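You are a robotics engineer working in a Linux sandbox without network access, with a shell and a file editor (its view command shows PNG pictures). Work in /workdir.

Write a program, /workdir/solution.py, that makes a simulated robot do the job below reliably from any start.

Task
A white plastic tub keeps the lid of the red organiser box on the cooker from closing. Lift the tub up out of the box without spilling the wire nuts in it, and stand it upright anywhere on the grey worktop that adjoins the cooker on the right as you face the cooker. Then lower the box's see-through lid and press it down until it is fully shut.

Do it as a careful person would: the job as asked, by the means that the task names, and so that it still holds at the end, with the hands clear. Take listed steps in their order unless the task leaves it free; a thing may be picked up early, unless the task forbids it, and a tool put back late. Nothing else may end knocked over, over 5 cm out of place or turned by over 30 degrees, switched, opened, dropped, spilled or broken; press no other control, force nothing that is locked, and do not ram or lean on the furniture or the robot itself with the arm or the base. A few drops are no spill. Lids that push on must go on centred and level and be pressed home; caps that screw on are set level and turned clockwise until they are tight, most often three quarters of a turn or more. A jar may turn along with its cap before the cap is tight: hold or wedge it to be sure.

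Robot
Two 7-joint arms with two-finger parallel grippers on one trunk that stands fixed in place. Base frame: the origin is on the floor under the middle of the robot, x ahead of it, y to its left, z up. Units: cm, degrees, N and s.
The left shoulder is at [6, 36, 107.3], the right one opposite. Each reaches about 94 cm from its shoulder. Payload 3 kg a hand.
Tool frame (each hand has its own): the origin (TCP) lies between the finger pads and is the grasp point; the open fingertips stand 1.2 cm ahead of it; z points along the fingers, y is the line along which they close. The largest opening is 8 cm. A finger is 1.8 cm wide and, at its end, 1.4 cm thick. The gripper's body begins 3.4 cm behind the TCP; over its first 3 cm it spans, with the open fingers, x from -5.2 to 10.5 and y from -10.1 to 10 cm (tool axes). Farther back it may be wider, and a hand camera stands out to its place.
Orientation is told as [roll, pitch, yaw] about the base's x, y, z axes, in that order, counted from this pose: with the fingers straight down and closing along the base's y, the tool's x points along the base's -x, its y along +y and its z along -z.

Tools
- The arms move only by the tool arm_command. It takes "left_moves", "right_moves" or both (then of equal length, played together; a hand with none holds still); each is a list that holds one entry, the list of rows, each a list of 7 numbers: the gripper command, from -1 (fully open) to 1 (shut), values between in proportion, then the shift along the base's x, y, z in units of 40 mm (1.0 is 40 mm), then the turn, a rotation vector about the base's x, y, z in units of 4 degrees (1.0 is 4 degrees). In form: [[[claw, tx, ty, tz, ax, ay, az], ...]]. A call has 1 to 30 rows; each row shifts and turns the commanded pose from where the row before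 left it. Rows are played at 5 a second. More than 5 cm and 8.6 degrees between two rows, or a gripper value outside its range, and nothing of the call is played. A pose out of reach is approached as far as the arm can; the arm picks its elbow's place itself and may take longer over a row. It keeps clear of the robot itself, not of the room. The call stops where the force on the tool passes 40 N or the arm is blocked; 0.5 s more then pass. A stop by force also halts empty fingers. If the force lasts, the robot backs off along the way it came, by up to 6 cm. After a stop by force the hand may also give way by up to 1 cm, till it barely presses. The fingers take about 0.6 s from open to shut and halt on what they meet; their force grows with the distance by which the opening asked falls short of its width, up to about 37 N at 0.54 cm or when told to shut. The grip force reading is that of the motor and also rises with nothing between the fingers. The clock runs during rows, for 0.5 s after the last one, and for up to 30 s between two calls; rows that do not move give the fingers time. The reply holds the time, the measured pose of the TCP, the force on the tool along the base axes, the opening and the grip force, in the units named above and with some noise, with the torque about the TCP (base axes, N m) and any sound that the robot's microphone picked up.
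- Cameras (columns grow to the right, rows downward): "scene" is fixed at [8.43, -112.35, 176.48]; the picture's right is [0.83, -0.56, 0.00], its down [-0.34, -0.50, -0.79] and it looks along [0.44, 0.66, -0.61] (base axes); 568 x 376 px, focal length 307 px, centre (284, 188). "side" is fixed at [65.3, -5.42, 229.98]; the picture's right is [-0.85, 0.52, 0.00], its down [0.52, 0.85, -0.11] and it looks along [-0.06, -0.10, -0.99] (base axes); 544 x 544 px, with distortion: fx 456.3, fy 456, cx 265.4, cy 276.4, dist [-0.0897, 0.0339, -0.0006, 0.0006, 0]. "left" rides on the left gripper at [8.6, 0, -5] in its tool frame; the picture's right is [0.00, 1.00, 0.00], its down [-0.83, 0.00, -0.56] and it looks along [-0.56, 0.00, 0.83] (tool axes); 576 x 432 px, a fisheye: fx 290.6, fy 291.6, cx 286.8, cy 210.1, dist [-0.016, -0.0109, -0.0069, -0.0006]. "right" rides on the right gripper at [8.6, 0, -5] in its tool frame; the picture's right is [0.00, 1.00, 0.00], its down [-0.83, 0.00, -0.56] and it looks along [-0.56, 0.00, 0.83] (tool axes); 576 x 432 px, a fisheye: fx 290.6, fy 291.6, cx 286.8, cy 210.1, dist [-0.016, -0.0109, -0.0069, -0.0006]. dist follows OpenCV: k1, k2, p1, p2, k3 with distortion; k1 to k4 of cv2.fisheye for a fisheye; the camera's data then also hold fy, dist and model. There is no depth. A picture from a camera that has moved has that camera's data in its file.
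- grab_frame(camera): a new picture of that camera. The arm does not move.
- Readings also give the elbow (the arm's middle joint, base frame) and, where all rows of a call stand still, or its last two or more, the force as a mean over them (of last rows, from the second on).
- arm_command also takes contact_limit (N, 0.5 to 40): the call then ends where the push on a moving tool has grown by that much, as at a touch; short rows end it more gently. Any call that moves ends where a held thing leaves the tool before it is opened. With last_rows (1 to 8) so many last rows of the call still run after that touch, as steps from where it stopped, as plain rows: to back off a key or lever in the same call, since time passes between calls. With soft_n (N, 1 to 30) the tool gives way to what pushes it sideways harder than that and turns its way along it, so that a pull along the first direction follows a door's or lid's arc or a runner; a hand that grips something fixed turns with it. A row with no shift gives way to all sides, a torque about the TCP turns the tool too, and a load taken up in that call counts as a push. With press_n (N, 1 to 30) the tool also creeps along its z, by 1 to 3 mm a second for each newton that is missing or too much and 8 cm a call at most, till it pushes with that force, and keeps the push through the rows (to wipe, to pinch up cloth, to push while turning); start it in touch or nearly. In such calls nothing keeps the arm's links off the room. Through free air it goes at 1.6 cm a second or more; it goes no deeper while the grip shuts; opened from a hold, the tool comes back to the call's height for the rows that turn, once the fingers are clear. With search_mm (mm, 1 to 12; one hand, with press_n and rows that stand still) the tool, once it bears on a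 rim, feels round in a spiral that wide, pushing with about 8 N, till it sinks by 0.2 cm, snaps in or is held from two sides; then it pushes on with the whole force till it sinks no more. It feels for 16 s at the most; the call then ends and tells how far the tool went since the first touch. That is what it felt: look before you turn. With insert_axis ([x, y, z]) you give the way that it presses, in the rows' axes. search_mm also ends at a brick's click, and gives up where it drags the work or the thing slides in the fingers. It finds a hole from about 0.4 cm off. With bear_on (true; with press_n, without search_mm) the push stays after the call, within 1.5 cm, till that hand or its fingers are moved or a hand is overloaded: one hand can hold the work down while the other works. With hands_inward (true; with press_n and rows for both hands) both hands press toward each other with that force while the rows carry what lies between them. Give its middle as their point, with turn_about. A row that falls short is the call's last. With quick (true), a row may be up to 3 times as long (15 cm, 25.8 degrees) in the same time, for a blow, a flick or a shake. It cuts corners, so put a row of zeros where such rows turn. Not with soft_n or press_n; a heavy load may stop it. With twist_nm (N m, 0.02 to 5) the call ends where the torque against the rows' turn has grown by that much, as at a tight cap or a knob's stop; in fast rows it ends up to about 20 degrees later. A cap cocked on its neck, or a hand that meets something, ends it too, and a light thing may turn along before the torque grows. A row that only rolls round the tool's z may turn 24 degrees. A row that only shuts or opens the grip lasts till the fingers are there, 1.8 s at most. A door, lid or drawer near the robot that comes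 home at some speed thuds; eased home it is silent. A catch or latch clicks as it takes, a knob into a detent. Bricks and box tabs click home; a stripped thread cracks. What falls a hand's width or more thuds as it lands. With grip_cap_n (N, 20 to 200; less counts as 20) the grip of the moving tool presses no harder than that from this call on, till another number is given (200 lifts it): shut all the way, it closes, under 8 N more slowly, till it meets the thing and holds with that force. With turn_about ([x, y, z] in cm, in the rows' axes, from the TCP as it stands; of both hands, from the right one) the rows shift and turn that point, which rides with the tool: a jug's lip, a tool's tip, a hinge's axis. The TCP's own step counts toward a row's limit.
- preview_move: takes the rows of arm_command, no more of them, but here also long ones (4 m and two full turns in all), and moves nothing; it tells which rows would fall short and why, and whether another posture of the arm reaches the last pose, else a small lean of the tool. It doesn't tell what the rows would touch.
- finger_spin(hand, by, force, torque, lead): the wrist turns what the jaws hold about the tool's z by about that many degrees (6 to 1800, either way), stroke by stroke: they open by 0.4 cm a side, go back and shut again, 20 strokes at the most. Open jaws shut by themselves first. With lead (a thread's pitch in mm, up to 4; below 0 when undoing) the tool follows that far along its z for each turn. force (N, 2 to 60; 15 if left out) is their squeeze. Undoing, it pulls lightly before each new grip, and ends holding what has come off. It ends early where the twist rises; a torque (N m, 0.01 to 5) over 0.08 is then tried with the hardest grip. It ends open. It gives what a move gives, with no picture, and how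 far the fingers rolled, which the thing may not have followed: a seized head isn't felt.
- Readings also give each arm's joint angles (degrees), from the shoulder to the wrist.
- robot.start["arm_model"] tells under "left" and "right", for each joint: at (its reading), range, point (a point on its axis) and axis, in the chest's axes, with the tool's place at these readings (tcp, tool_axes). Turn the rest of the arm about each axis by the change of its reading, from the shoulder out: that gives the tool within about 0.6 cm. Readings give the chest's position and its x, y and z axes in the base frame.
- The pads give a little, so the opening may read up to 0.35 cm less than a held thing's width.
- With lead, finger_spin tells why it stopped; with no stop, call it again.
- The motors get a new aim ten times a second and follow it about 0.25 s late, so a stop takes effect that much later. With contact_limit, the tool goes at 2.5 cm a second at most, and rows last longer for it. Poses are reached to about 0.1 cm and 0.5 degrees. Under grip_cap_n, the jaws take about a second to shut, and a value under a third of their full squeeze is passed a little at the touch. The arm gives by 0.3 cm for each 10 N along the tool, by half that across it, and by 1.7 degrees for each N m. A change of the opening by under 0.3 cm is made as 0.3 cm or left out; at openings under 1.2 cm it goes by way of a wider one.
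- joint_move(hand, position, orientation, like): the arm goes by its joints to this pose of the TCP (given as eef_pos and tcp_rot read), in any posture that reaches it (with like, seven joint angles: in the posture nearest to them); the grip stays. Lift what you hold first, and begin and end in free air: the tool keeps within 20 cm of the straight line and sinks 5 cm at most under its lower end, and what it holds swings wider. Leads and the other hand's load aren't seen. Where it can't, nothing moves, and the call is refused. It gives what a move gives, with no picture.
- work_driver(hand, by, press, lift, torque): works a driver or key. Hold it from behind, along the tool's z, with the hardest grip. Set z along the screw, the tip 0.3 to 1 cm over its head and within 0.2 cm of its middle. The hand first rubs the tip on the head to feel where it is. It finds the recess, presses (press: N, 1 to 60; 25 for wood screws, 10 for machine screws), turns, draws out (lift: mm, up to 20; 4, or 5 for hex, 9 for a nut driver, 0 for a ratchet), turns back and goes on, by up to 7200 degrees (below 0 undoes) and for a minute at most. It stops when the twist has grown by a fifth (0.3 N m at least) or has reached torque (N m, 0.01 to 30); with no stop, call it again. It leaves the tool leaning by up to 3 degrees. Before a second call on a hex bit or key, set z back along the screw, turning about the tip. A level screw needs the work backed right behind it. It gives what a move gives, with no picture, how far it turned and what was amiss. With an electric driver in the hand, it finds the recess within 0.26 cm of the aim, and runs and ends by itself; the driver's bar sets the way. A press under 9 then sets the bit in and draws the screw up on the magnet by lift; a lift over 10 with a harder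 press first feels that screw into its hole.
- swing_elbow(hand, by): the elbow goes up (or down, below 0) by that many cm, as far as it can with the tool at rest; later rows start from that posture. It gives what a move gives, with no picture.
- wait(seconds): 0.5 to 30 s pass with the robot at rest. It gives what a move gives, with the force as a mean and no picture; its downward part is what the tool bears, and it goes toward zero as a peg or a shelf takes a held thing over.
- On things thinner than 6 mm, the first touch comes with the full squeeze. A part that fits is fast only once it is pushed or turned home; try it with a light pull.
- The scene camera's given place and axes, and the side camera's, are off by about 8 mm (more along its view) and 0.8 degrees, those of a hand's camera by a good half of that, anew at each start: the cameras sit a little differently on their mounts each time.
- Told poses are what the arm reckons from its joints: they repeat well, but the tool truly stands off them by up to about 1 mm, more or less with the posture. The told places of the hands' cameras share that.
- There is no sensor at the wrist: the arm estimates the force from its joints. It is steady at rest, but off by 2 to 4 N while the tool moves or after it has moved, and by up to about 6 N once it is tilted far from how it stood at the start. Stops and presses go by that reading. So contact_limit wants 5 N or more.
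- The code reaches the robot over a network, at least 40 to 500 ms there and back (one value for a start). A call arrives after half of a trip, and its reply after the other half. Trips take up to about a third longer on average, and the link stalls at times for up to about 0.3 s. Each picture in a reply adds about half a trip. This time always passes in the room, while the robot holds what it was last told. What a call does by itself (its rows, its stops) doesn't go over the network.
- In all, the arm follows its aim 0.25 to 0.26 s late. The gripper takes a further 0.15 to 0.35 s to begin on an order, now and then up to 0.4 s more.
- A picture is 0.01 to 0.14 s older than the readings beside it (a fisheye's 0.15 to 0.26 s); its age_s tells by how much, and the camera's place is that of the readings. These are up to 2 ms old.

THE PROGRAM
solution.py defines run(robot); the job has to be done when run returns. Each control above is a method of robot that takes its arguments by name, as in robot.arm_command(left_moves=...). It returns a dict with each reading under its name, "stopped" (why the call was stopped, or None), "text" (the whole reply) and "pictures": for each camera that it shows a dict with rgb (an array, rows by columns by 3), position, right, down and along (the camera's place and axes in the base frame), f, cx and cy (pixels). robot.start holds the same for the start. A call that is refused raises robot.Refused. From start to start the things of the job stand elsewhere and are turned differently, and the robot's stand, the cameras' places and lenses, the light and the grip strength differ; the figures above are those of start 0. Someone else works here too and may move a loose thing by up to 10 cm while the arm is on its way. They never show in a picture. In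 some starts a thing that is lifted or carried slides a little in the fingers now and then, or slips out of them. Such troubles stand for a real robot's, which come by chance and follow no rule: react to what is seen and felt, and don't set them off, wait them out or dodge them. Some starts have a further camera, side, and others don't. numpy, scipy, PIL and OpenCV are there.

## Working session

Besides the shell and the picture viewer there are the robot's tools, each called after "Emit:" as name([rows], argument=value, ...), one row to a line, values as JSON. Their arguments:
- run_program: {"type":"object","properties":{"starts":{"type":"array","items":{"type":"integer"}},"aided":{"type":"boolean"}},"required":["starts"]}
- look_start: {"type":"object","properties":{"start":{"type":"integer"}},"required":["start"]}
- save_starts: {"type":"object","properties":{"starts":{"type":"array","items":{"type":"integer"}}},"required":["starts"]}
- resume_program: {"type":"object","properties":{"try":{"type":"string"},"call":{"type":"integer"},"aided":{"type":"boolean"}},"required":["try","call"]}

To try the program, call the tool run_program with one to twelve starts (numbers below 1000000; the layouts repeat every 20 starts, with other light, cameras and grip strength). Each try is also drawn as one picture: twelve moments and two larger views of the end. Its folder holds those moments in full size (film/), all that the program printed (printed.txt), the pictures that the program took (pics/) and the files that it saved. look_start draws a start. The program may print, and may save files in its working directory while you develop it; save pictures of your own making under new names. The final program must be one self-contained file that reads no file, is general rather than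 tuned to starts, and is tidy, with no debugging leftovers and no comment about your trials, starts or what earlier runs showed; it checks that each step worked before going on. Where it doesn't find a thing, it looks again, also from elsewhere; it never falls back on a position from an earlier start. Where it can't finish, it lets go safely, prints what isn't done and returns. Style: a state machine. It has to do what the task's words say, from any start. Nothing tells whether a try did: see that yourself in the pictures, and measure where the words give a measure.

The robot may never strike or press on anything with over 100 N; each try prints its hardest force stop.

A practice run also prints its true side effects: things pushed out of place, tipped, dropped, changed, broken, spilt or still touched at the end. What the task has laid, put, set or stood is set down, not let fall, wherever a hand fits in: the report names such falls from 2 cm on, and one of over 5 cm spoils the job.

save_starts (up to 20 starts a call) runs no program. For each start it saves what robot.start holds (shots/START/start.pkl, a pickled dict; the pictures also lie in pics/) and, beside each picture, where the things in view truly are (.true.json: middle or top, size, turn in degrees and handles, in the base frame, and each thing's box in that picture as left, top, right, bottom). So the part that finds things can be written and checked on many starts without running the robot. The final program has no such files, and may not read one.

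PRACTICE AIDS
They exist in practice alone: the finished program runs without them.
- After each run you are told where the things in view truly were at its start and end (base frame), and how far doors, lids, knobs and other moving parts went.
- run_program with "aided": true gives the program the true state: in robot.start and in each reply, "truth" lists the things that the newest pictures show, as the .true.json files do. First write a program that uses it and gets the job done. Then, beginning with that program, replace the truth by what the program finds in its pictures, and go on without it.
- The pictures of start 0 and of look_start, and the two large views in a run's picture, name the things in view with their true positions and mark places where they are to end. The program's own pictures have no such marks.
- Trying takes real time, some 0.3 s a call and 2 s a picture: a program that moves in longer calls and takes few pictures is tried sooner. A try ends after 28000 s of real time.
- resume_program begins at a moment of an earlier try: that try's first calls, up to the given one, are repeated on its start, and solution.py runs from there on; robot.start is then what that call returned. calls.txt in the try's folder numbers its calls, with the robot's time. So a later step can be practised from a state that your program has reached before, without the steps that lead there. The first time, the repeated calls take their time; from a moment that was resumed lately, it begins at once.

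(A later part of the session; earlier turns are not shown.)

View /workdir/v/all_left.png

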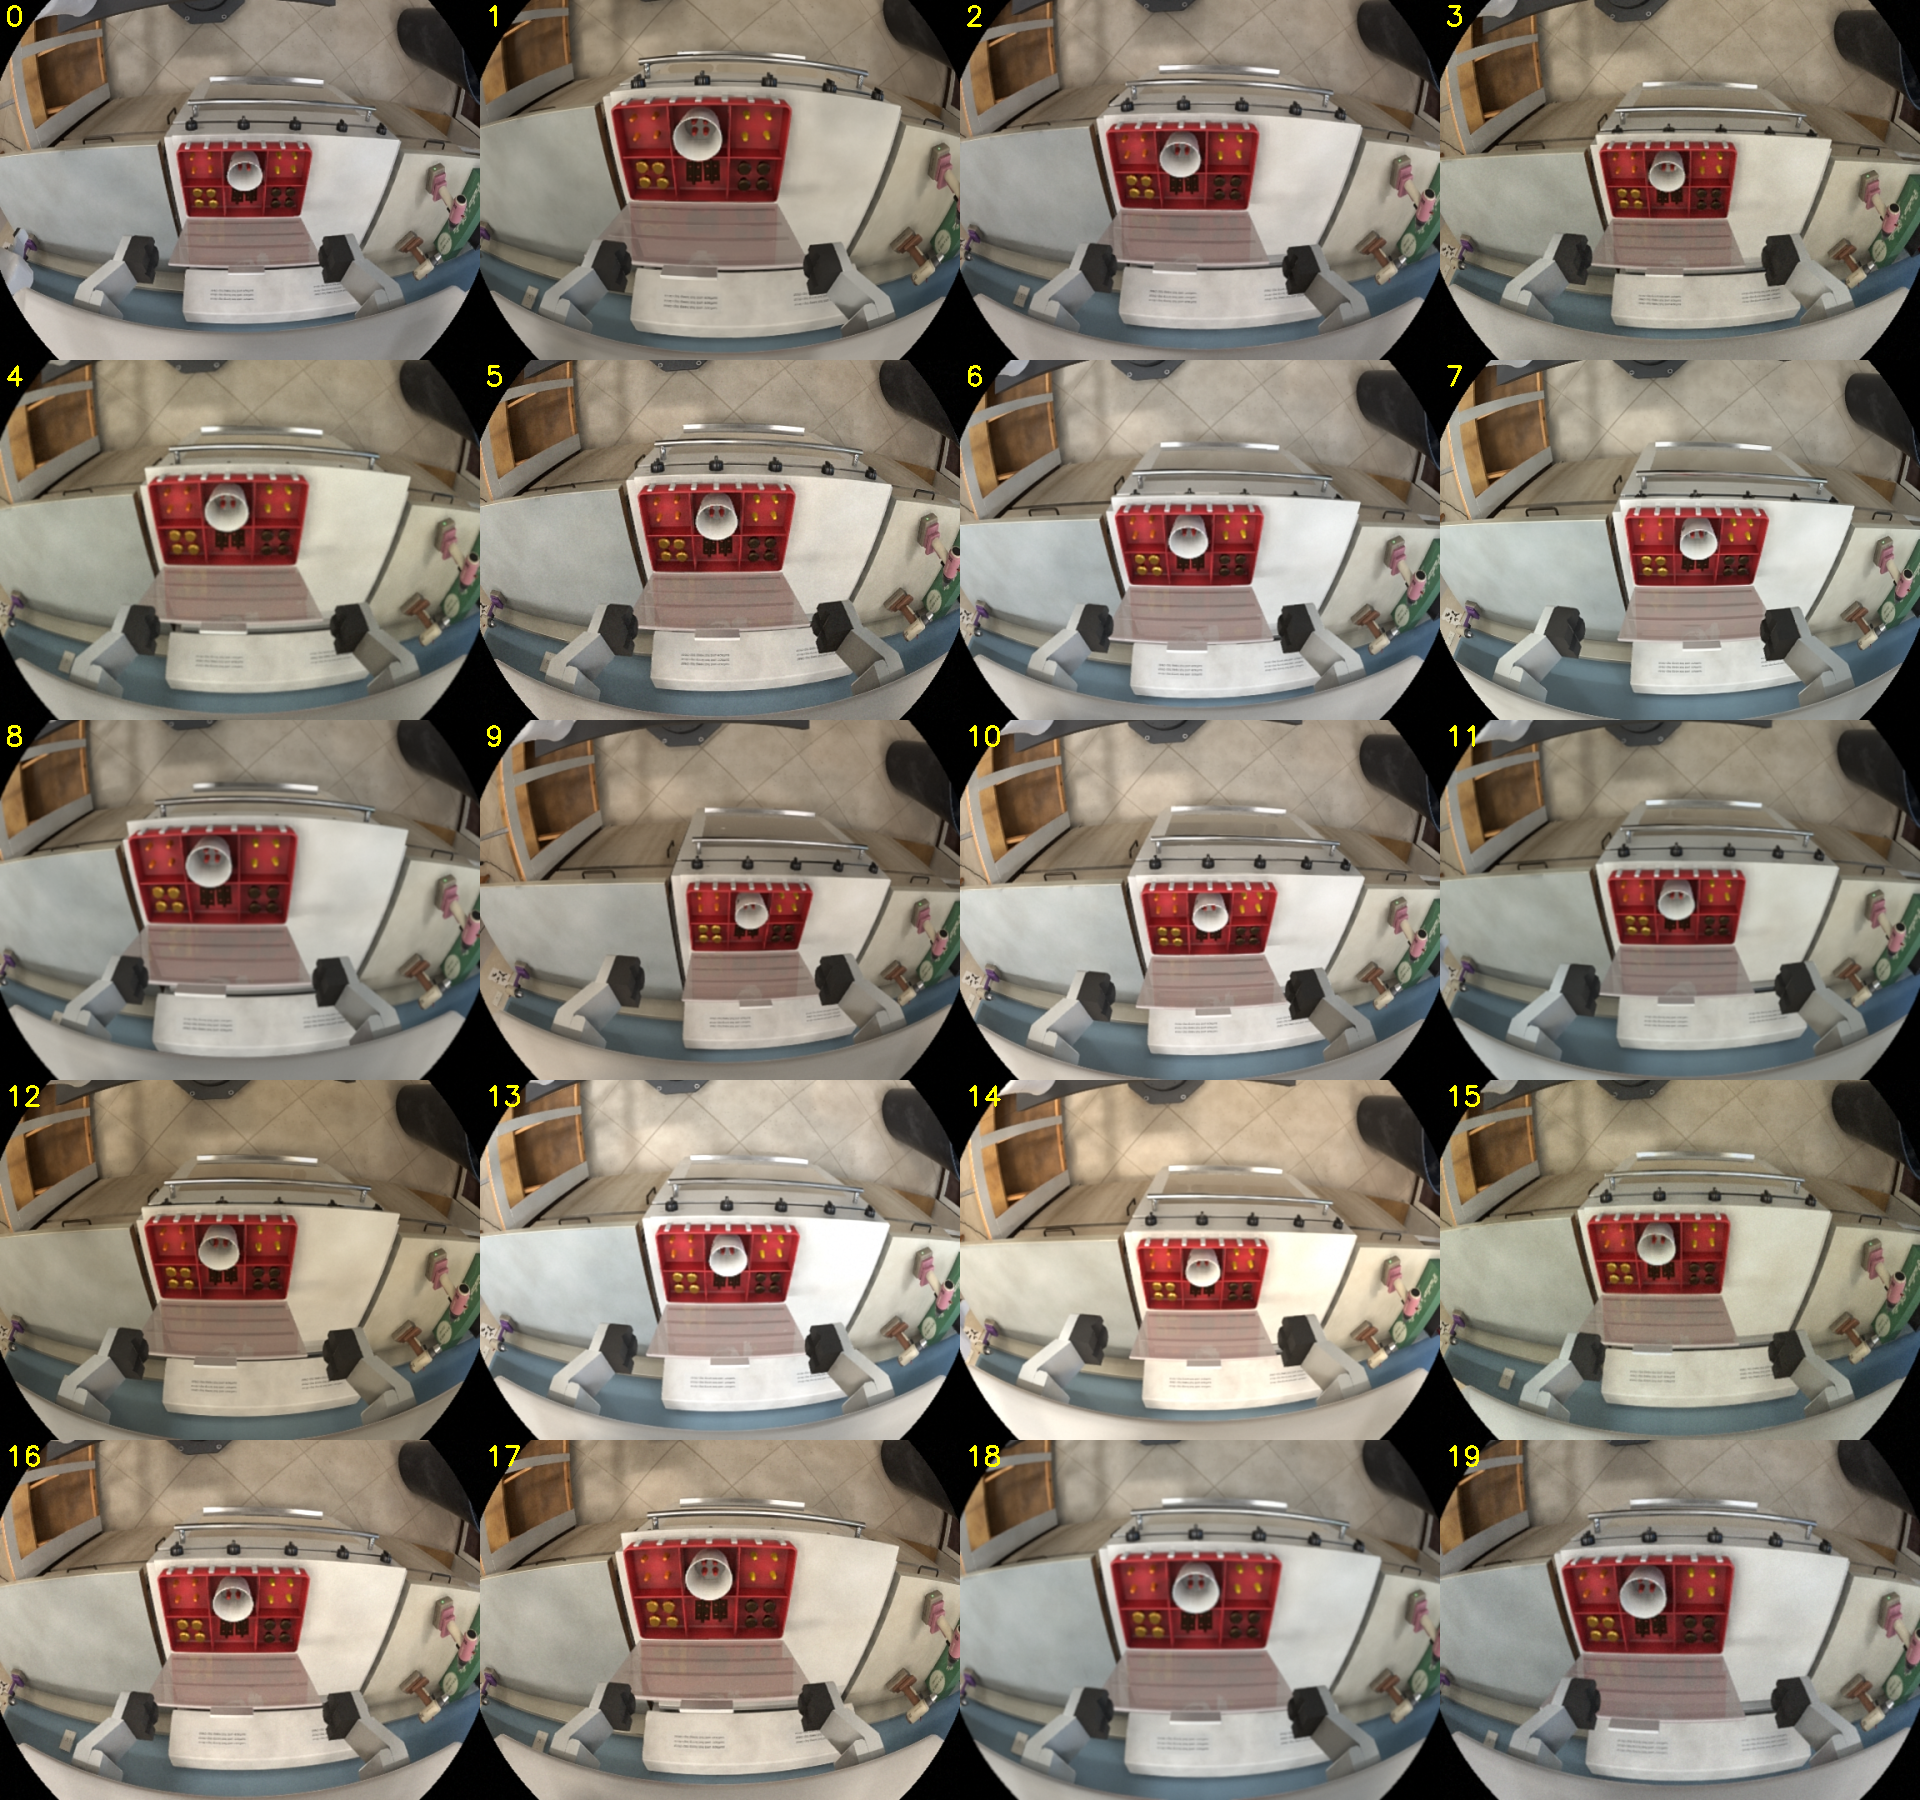

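View /workdir/v/z.png

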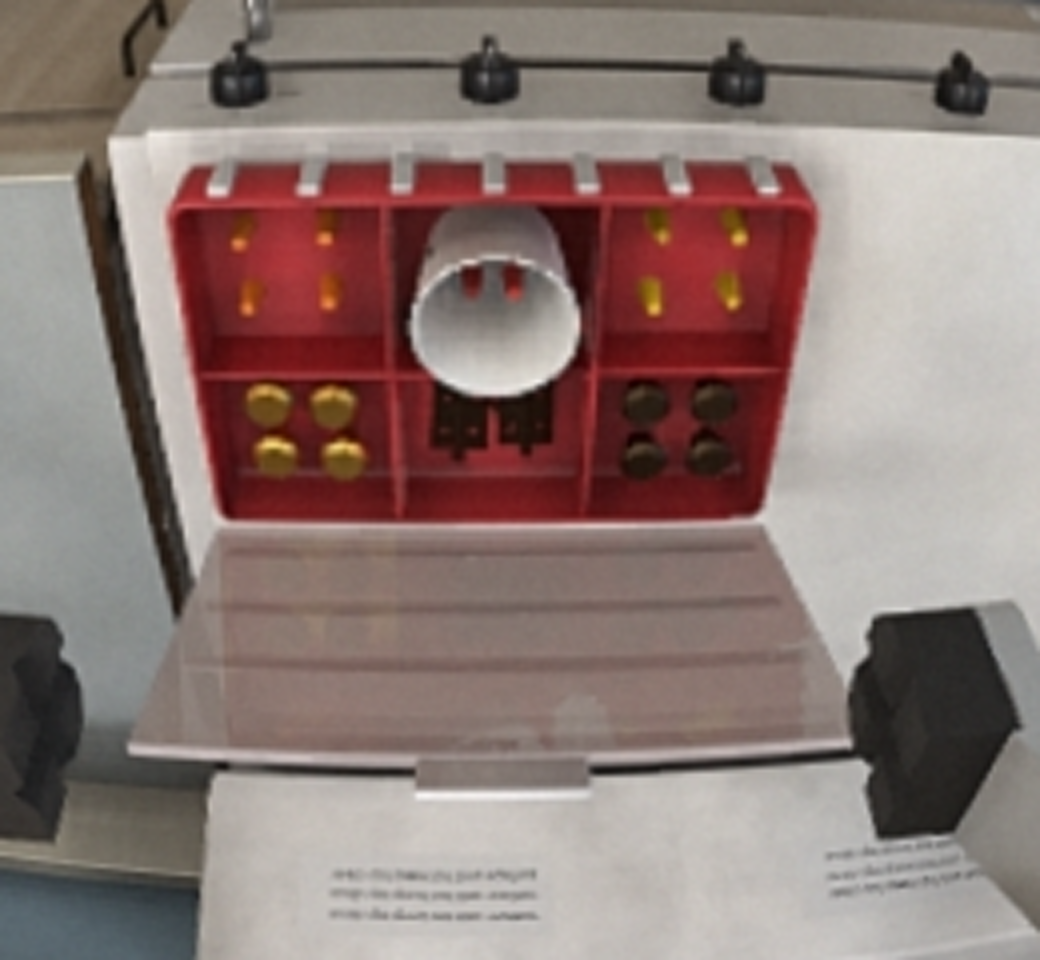

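View /workdir/v/all_right.png

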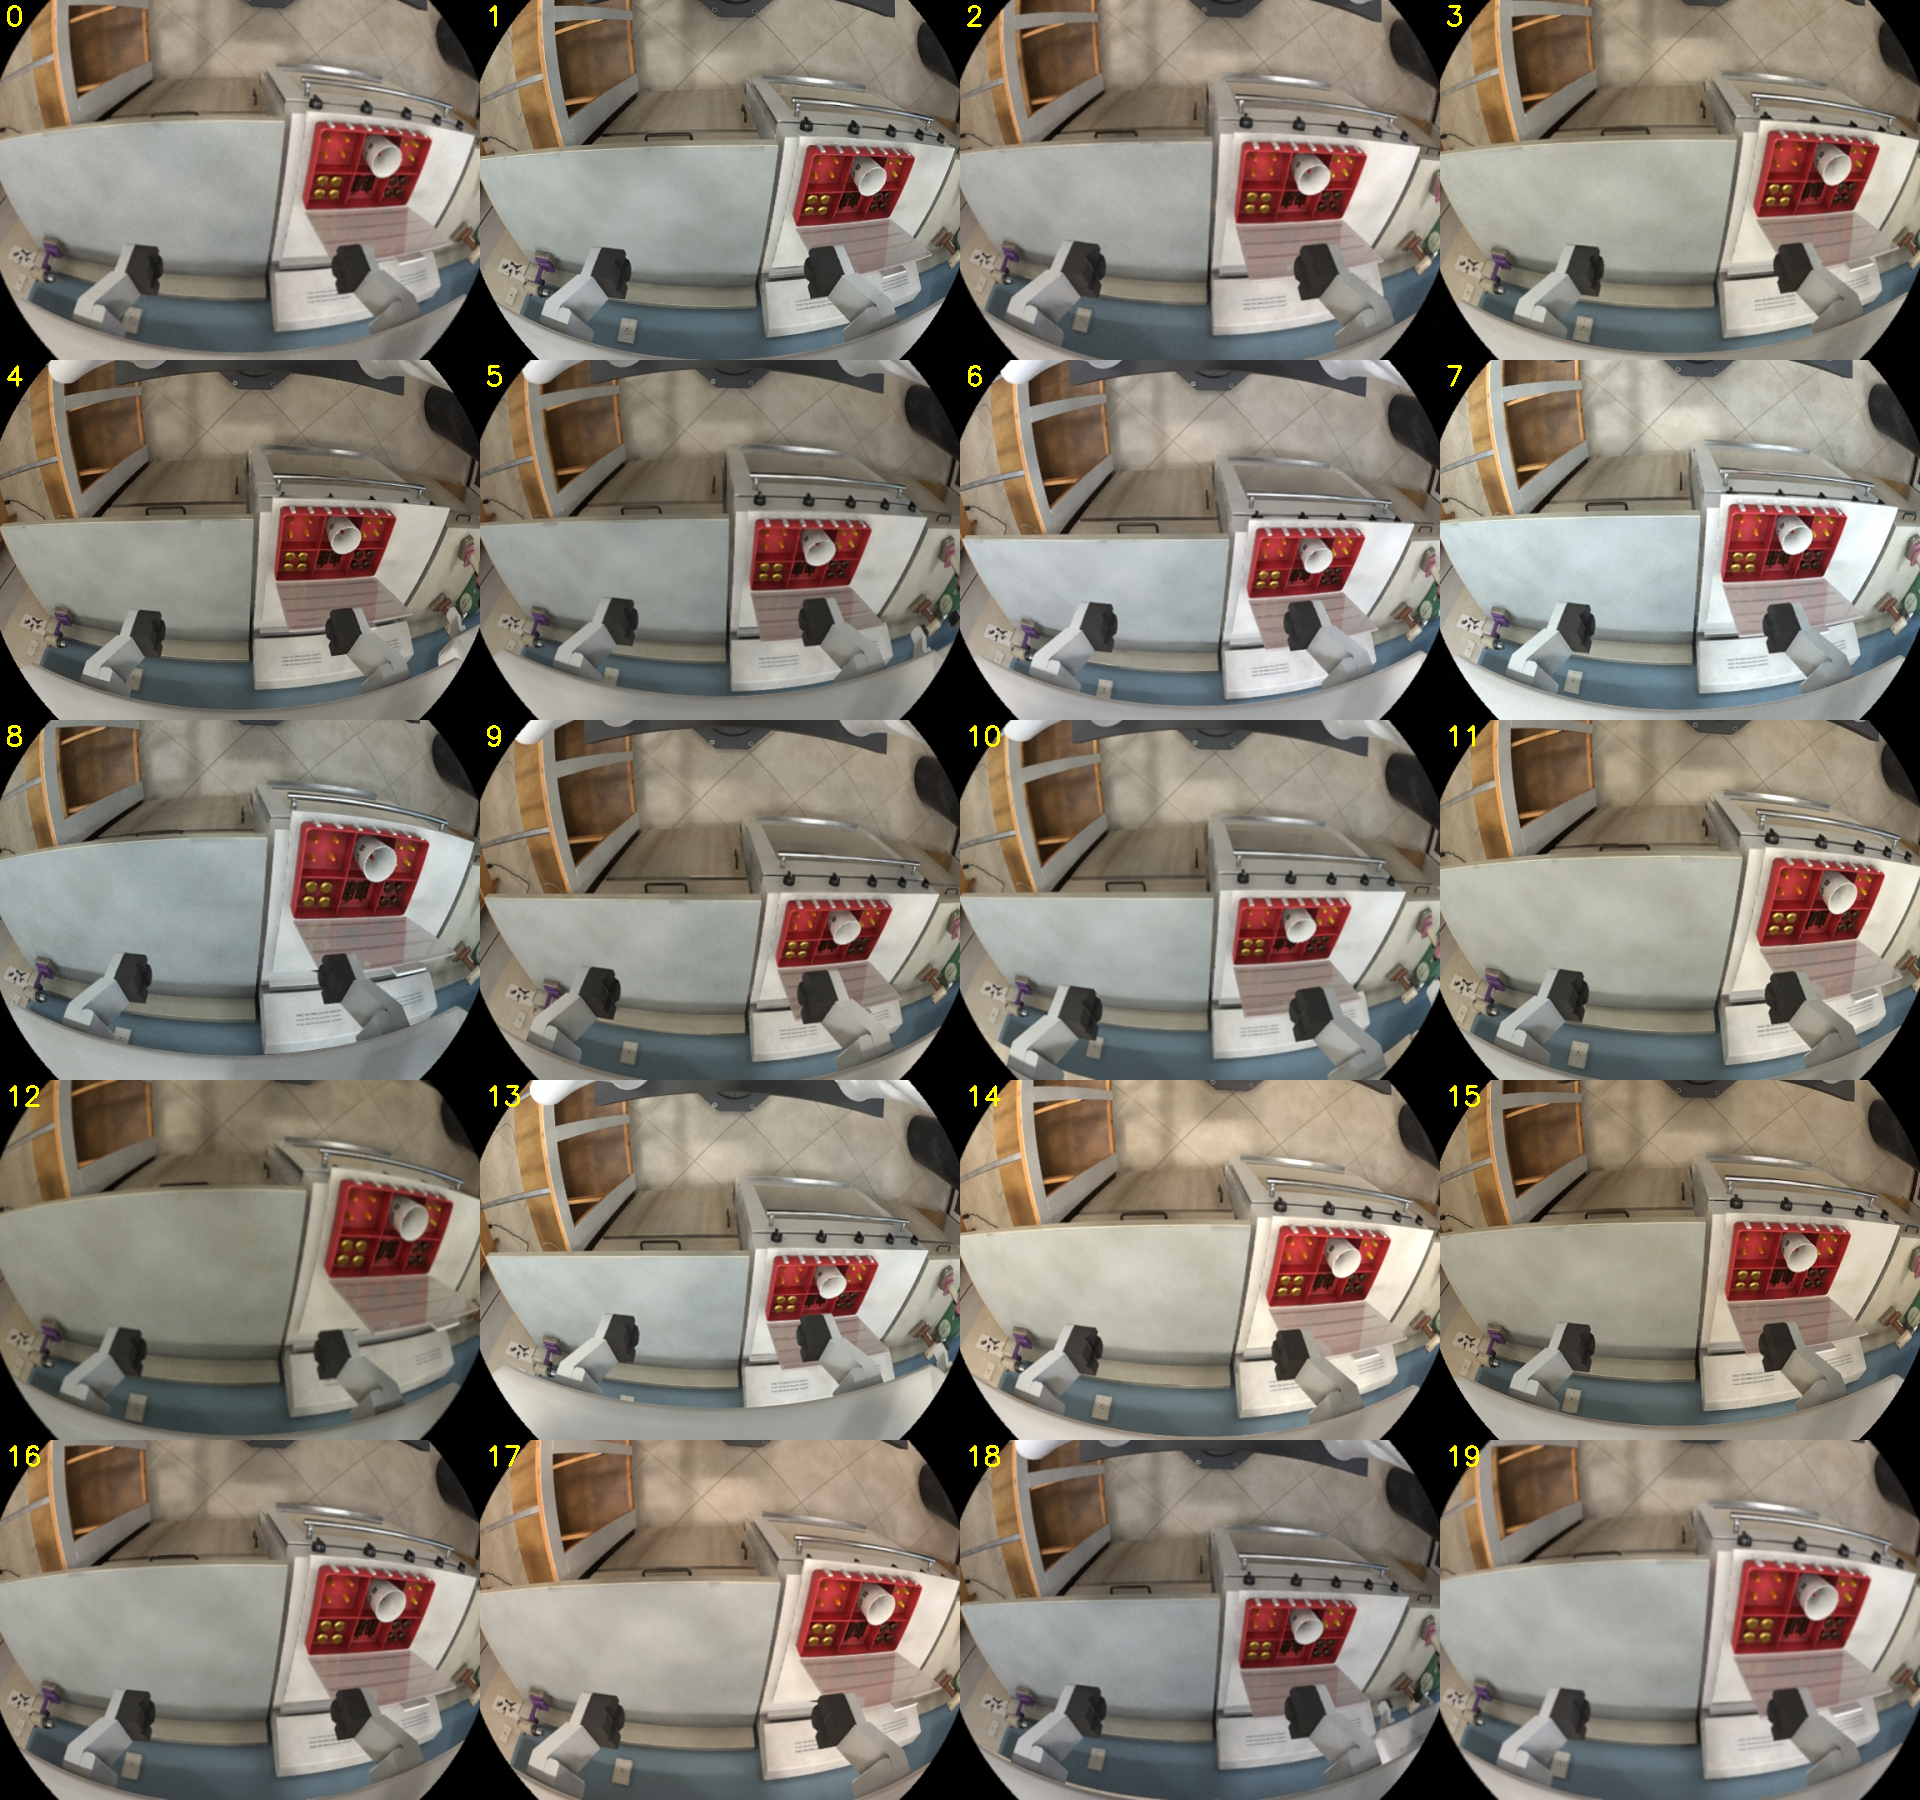

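View /workdir/v/all_scene.png

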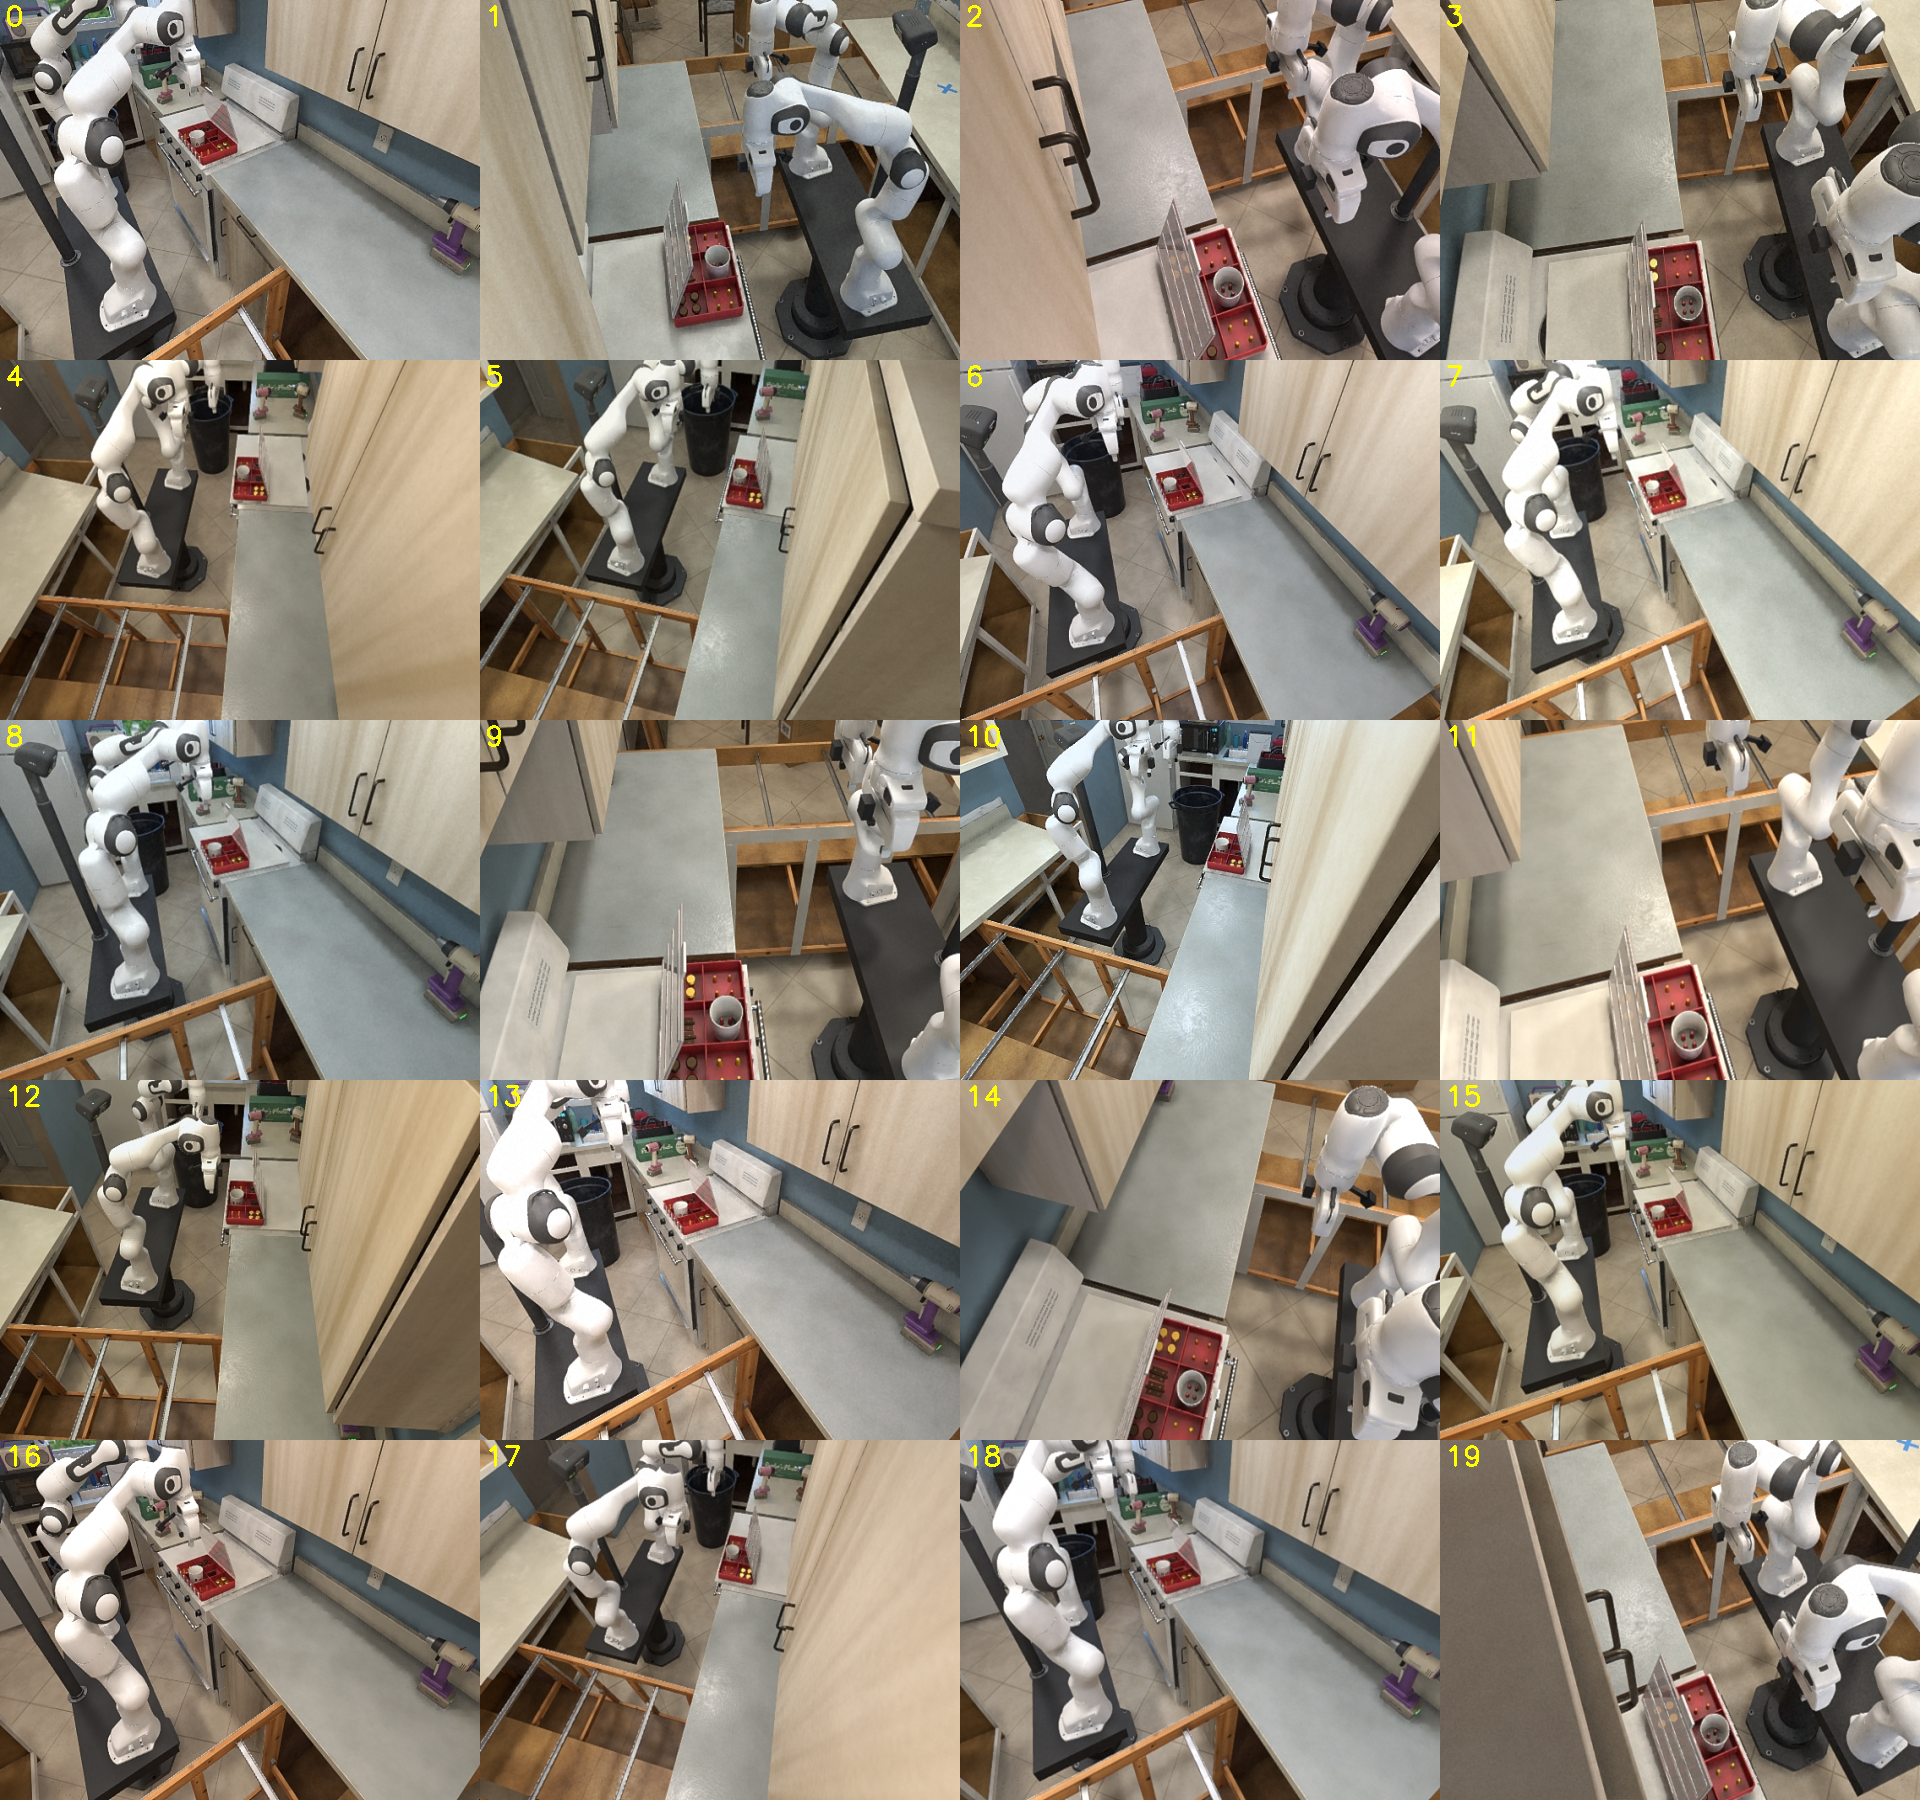

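```bash
cd /workdir; mkdir -p dev; cat > dev/base.py <<'EOF'
import numpy as np, cv2, pickle
from scipy.spatial.transform import Rotation as Rot
R0=np.diag([-1.,1.,-1.])
def rpy(r,p,y): return Rot.from_euler('xyz',[r,p,y],degrees=True).as_matrix()@R0
class Dev:
    def __init__(s,robot):
        s.r=robot; s.last=robot.start; s.grip={'left':-1,'right':-1}; s.log=[]
    def pose(s,h):
        return np.array(s.last[h+'_eef_pos'],float), rpy(*s.last[h+'_tcp_rot'])
    def show(s,h,tag=''):
        l=s.last
        print(tag,'t',l['time'],h,l[h+'_eef_pos'],l[h+'_tcp_rot'],'F',l[h+'_ft_force'],'w',l[h+'_gripper_width'],'gf',l[h+'_grip_force'],'q',l[h+'_joint angles'],'stop',l['stopped'],list(l.get('pictures',{})))
        for t in l.get('truth',[]) or []:
            if 'lid' in t['name']: print('      lid',t['now'])
            if 'cup' in t['name']: print('      cup',t['centre'],t['tilt'])
        extra=[x for x in l['text'].split('\n') if not x.startswith(('left_','right_','time','chest'))]
        if extra: print('      ',extra)
    def path(s,h,poses,step=2.5,turn=5.,grip=None,tag='',hold=0,**kw):
        if grip is not None: s.grip[h]=grip
        p,R=s.pose(h); rows=[]
        for q,Q in poses:
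            q=p if q is None else np.array(q,float); Q=R if Q is None else Q
            rv=Rot.from_matrix(Q@R.T).as_rotvec(degrees=True)
            n=max(1,int(np.ceil(max(np.linalg.norm(q-p)/step,np.linalg.norm(rv)/turn))))
            rows+=[[s.grip[h],*((q-p)/n/4),*(rv/n/4)]]*n
            p,R=q,Q
        rows+=[[s.grip[h],0,0,0,0,0,0]]*hold
        for i in range(0,len(rows),30):
            s.last=s.r.arm_command(**{h+'_moves':[[[float(x) for x in r] for r in rows[i:i+30]]]},**kw)
            if s.last['stopped']: break
        s.show(h,tag)
        return s.last
    def move(s,h,p=None,R=None,**kw): return s.path(h,[(p,R)],**kw)
    def snap(s,cam,tag):
        r=s.r.grab_frame(camera=cam)
        s.log.append((tag,cam,r)); pickle.dump(s.log,open('log.pkl','wb'))
        return r
def truth(reply,word):
    return [t for t in reply['truth'] if word in t['name']][0]
EOF
cat > dev/e1.py <<'EOF'
def run(robot):
    d=Dev(robot)
    print(robot.start.keys())
    cup=np.array(truth(robot.start,'cup')['centre'])
    d.move('right',[45,-40,135],rpy(0,0,0),hold=2)
    print(d.last['text']); print(d.last.keys())
    r=d.snap('right','wt'); print(r['text'],r.keys())
    d.move('left',cup+[-5,0,30],rpy(0,0,0),hold=2); d.snap('left','a')
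    d.move('left',cup+[-5,0,15],rpy(0,0,0),hold=2); d.snap('left','b')
    d.move('left',cup+[0,0,10],rpy(0,0,0),hold=2); d.snap('left','c')
    d.move('left',cup+[-10,0,14],rpy(0,-30,0),hold=2); d.snap('left','d')
    d.move('left',cup+[-14,0,22],rpy(0,-60,0),hold=2); d.snap('left','e')
    d.move('left',cup+[-10,0,38],rpy(0,0,0),hold=2)
    d.move('left',cup+[12,0,38],rpy(0,0,0),hold=2); d.snap('left','f')
    d.move('left',cup+[-15,10,38],rpy(0,0,0),hold=2)
    d.move('right',[70,-18,125],rpy(0,0,70),hold=2); d.snap('right','g')
    d.move('right',[72,-12,112],rpy(0,-35,80),hold=2); d.snap('right','h')
    d.snap('scene','s'); d.snap('side','s')
EOF
cat dev/base.py dev/e1.py > solution.py
```

```text
(no output)
```

Emit:
run_program(starts=[0], aided=true)

```text
start 0: the program ran to its end; ended at 32 s after 22 calls; force stops 0; side effects: none; picture: runs/002_start0/film.png
truly, at the start (base frame, cm): empty mixing cup middle [63.0, 20.0, 97.2], turned 0.0 degrees; right worktop top [88.0, -55.0, 92.2], turned 0.0 degrees; screw organiser lid middle [77.2, 20.0, 110.0], turned to 72.0 degrees (shut 0.0, open 100.0)
truly, at the end (base frame, cm): empty mixing cup middle [63.0, 20.0, 97.2], turned 0.0 degrees; right worktop top [88.0, -55.0, 92.2], turned 0.0 degrees; screw organiser lid middle [77.2, 20.0, 110.0], turned to 72.0 degrees (shut 0.0, open 100.0); cabinet knob middle [72.7, 6.0, 94.5], turned -88.0 degrees; cabinet knob middle [77.1, 6.0, 94.5], turned -85.0 degrees; wire nut middle [65.4, 5.6, 94.4], turned -94.0 degrees; wire nut middle [60.9, 5.5, 94.4], turned -93.0 degrees; cabinet knob middle [72.9, 10.1, 94.5], turned -87.0 degrees; cabinet knob middle [77.2, 10.5, 94.5], turned -89.0 degrees; wire nut middle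 [65.1, 10.4, 94.4], turned -93.0 degrees; wire nut middle [60.7, 10.5, 94.4], turned -95.0 degrees; old hinge middle [75.2, 18.0, 93.7], turned -93.0 degrees; range oven dial middle [55.0, 4.3, 85.2], turned to 0.0 degrees (shut 0.0, open 260.0); wire nut middle [64.2, 18.8, 94.8], turned 0.0 degrees; screw organiser middle [68.7, 20.0, 95.2], turned -90.0 degrees; wire nut middle [61.8, 18.8, 94.8], turned 0.0 degrees
truly, parts that move: screw organiser lid turns from 0 (shut) to 100 (open) degrees: 72 at the start, 72 to 72 on the way, 72 at the end; range front right knob turns from 180 (shut) to 0 (open) degrees: 180 at the start, 180 to 180 on the way, 180 at the end; range oven dial turns from 0 (shut) to 260 (open) degrees: 0 at the start, 0 to 0 on the way, 0 at the end
0, 0.0] F [0.2, -0.8, -0.2] w 7.99 gf 0.0 q [14.9, -2.5, 2.2, 113.9, 0.1, 68.6, 17.0] stop None []
      cup [63.0, 20.0, 97.2] 0
      lid 72.0
       ["left joints allow a turn about the tool's z of: [220.0, -100.0]"]
 t 10.9 left [62.97, 19.95, 107.16] [0.0, 0.0, 0.0] F [-0.1, -0.1, -0.5] w 7.99 gf 0.1 q [14.1, 7.5, 1.7, 108.9, -0.2, 63.6, 15.9] stop None []
      cup [63.0, 20.0, 97.2] 0
      lid 72.0
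       ["left joints allow a turn about the tool's z of: [220.0, -100.0]"]
 t 13.2 left [52.96, 20.07, 111.19] [-0.1, -29.8, 0.2] F [-0.8, -0.2, -0.5] w 7.99 gf 0.0 q [13.0, -22.5, 6.7, 145.7, -14.8, 29.3, 31.2] stop None []
      cup [63.0, 20.0, 97.2] 0
      lid 72.0
       ["left joints allow a turn about the tool's z of: [270.0, -140.0]"]
 t 15.7 left [49.02, 20.01, 119.16] [0.7, -60.3, -0.6] F [0.7, -0.7, -0.8] w 7.99 gf 0.0 q [-7.2, -42.4, 23.8, 159.1, -31.7, 2.7, 50.4] stop None []
      cup [63.0, 20.0, 97.2] 0
      lid 72.0
       ["left joints allow a turn about the tool's z of: [290.0, -150.0]"]
 t 19.4 left [52.99, 19.95, 135.14] [-0.1, -0.1, 0.2] F [0.1, -0.5, -1.2] w 7.99 gf 0.0 q [20.5, -5.7, -1.5, 83.4, -0.1, 102.2, 19.1] stop None []
      cup [63.0, 20.0, 97.2] 0
      lid 72.0
       ["left joints allow a turn about the tool's z of: [230.0, -100.0]"]
 t 21.4 left [65.72, 20.01, 135.18] [0.0, 0.1, 0.2] F [-0.3, -0.3, -1.8] w 7.99 gf 0.0 q [15.9, 34.1, -2.6, 24.5, 1.8, 121.5, 14.8] stop None []
      cup [63.0, 20.0, 97.2] 0
      lid 72.0
       ['left hand out of reach, approached as far as the arm can: row 6 (row 6: the arm is stretched; short by 2.1 cm and 0.0 degrees)', "left joints allow a turn about the tool's z of: [230.0, -100.0]"]
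 t 24.5 left [47.93, 30.01, 135.17] [0.0, 0.0, -0.3] F [-0.4, -0.8, -0.8] w 7.99 gf 0.1 q [14.4, -18.8, -4.7, 96.8, -1.5, 101.9, 9.3] stop None []
      cup [63.0, 20.0, 97.2] 0
      lid 72.0
       ["left joints allow a turn about the tool's z of: [230.0, -110.0]"]
 t 28.5 right [69.99, -18.05, 125.05] [0.1, 0.1, 70.1] F [-1.2, -0.4, -0.1] w 7.99 gf 0.1 q [17.5, 24.7, -2.7, 57.7, 1.1, 97.7, -54.9] stop None []
      cup [63.0, 20.0, 97.2] 0
      lid 72.0
       ["right joints allow a turn about the tool's z of: [180.0, -160.0]"]
 t 31.2 right [72.02, -12.03, 112.06] [-0.2, -35.0, 80.0] F [-0.6, -0.2, -0.6] w 7.99 gf 0.1 q [8.5, 18.6, 5.6, 92.8, 35.6, 58.5, -82.7] stop None []
      cup [63.0, 20.0, 97.2] 0
      lid 72.0
       ["right joints allow a turn about the tool's z of: [200.0, -130.0]"]
```

```bash
cd /workdir; ls runs/002_start0 runs/002_start0/pics; head -c 2500 runs/002_start0/printed.txt; cat runs/002_start0/calls.txt | head -8; python3 -c "
import cv2,numpy as np,pickle
L=pickle.load(open('runs/002_start0/log.pkl','rb'))
ims=[]
for tag,cam,r in L:
    if cam in('left','right'):
        i=r['pictures'][cam]['rgb'][:,:,::-1].copy(); cv2.putText(i,tag,(5,25),0,0.9,(0,255,255),2); ims.append(i)
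cv2.imwrite('v/z.png',np.vstack([np.hstack(ims[r*3:r*3+3]) for r in range(3)]))
seen={}
for tag,cam,r in L:
    for t in r['truth']: seen[(t['name'],tuple(t.get('centre',t.get('top'))))]=t
for t in seen.values():
    if 'organiser' in t['name'] or 'wire' in t['name'] and t['centre'][2]>94.6 or not any(w in t['name'] for w in ('wire','knob','hinge')): print({k:v for k,v in t.items() if k!='box'})
"
```

```text
runs/002_start0:
calls.txt
film
film.png
log.pkl
pics
printed.txt
solution.py

runs/002_start0/pics:
000_left.json
000_left.png
000_right.json
000_right.png
000_scene.json
000_scene.png
000_side.json
000_side.png
002_right.json
002_right.png
005_left.json
005_left.png
007_left.json
007_left.png
009_left.json
009_left.png
012_left.json
012_left.png
014_left.json
014_left.png
018_left.json
018_left.png
022_right.json
022_right.png
025_right.json
025_right.png
026_scene.json
026_scene.png
027_side.json
027_side.png
dict_keys(['stopped', 'text', 'time', 'left_eef_pos', 'left_tcp_rot', 'left_ft_force', 'left_wrist_torque', 'left_gripper_width', 'left_grip_force', 'left_joint angles', 'left_elbow', 'right_eef_pos', 'right_tcp_rot', 'right_ft_force', 'right_wrist_torque', 'right_gripper_width', 'right_grip_force', 'right_joint angles', 'right_elbow', 'chest position', 'chest axes', 'truth', 'pictures', 'arm_model'])
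 t 3.2 right [44.91, -39.94, 134.98] [0.0, 0.0, 0.0] F [-2.8, 1.1, -0.8] w 7.99 gf 0.1 q [8.2, -24.8, -9.7, 102.0, -4.1, 102.4, -1.5] stop None []
      cup [63.0, 20.0, 97.2] 0
      lid 72.0
       ["right joints allow a turn about the tool's z of: [130.0, -280.0]"]
time: 3.2
left_eef_pos: [36.68, 18.44, 145.97]
left_tcp_rot: [0.0, 0.0, 0.0]
left_ft_force: [0.2, -0.2, -0.6]
left_mean force: [0.4, 0.1, -0.54]
left_wrist_torque: [-0.05, -0.06, 0.15]
left_gripper_width: 7.99
left_grip_force: 0.0
left_joint angles: [19.2, -18.6, 6.9, 77.5, 2.6, 121.0, 27.1]
left_elbow: [3.49, 35.8, 139.89]
right_eef_pos: [44.91, -39.94, 134.98]
right_tcp_rot: [0.0, 0.0, 0.0]
right_ft_force: [-2.8, 1.1, -0.8]
right_mean force: [-2.02, 0.61, -0.58]
right_wrist_torque: [-0.02, -0.48, -0.03]
right_gripper_width: 7.99
right_grip_force: 0.1
right_joint angles: [8.2, -24.8, -9.7, 102.0, -4.1, 102.4, -1.5]
right_elbow: [0.39, -38.21, 139.41]
right joints allow a turn about the tool's z of: [130.0, -280.0]
chest position: [-0.0, 0.01, 107.3]
chest axes: [[1.0, 0.0, 0.0], [0.0, 1.0, 0.0], [0.0, 0.0, 1.0]]
dict_keys(['stopped', 'text', 'time', 'left_eef_pos', 'left_tcp_rot', 'left_ft_force', 'left_mean force', 'left_wrist_torque', 'left_gripper_width', 'left_grip_force', 'left_joint angles', 'left_elbow', 'right_eef_pos', 'right_tcp_rot', 'right_ft_force', 'right_mean force', 'right_wrist_torque', 'right_gripper_width', 'right_grip_force', 'right_joint angles', 'right_elbow', "right joints allow a turn about the tool's z of", 'chest position', 'chest axes', 'truth', 'pictures'])
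taken dict_keys(['stopped', 'text', 'taken', 'truth', 'pictures'])
 t 6.7 left [58.05, 19.98, 127.28] [0.0, 0.0, 0.0] F [0.4, -0.6, -0.7] w 7.99 gf 0.1 q [15.2, -1.6, 1.9, 90.6, 0.1, 90.9, 17.1] stop None []
      cup [63.0, 20.0, 97.2] 0
      lid 72.0
       ["left joints allow a turn about the tool's z of: [220.0, -100.0]"]
 t 9.2 left [58.01, 19.99, 112.22] [0.0, 0.0, 0.0] F [0.2, -0.8, -0.2] w 7.99 gf 0.0 q [14.9, -2.5, 2.2, 113.9, 0.1, 68.6, 17.0] stop None []
      cup [63.0, 20.0, 97.2] 0
      lid 72.0
  1 3.2 s arm_command
2 3.3 s grab_frame
3 6.7 s arm_command
4 6.8 s grab_frame
5 9.2 s arm_command
6 9.3 s grab_frame
7 10.9 s arm_command
8 11.0 s grab_frame
{'name': 'empty mixing cup', 'centre': [63.0, 20.0, 97.2], 'size': [9.0, 8.8, 8.0], 'yaw': 0.0, 'tilt': 0, 'foot_top_z': [93.2, 101.2]}
{'name': 'right worktop', 'top': [88.0, -55.0, 92.2], 'size': [54.0, 84.0], 'yaw': 0.0}
{'name': 'screw organiser lid', 'centre': [77.2, 20.0, 110.0], 'handles': [[73.1, 20.0, 122.7]], 'moves': 'turns', 'axis': [0.0, 1.0, 0.0], 'pivot': [81.1, 20.0, 98.2], 'now': 72.0, 'shut_open': [0.0, 100.0]}
{'name': 'wire nut', 'centre': [61.8, 18.8, 94.8], 'size': [1.5, 1.4, 2.4], 'yaw': 0.0, 'tilt': 0, 'foot_top_z': [93.6, 96.0]}
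{'name': 'wire nut', 'centre': [61.8, 21.2, 94.8], 'size': [1.5, 1.4, 2.4], 'yaw': 0.0, 'tilt': 0, 'foot_top_z': [93.6, 96.0]}
{'name': 'wire nut', 'centre': [64.2, 18.8, 94.8], 'size': [1.5, 1.4, 2.4], 'yaw': 0.0, 'tilt': 0, 'foot_top_z': [93.6, 96.0]}
{'name': 'wire nut', 'centre': [64.2, 21.2, 94.8], 'size': [1.5, 1.4, 2.4], 'yaw': 0.0, 'tilt': 0, 'foot_top_z': [93.6, 96.0]}
{'name': 'screw organiser', 'centre': [68.7, 20.0, 95.2], 'size': [36.0, 24.5, 5.0], 'yaw': -90.0, 'tilt': 0, 'foot_top_z': [92.7, 97.7]}
{'name': 'range oven dial', 'centre': [55.0, 4.3, 85.2], 'handles': [[55.0, 4.3, 85.2]], 'moves': 'turns', 'axis': [1.0, 0.0, 0.0], 'pivot': [56.4, 4.3, 85.2], 'now': 0.0, 'shut_open': [0.0, 260.0]}
```

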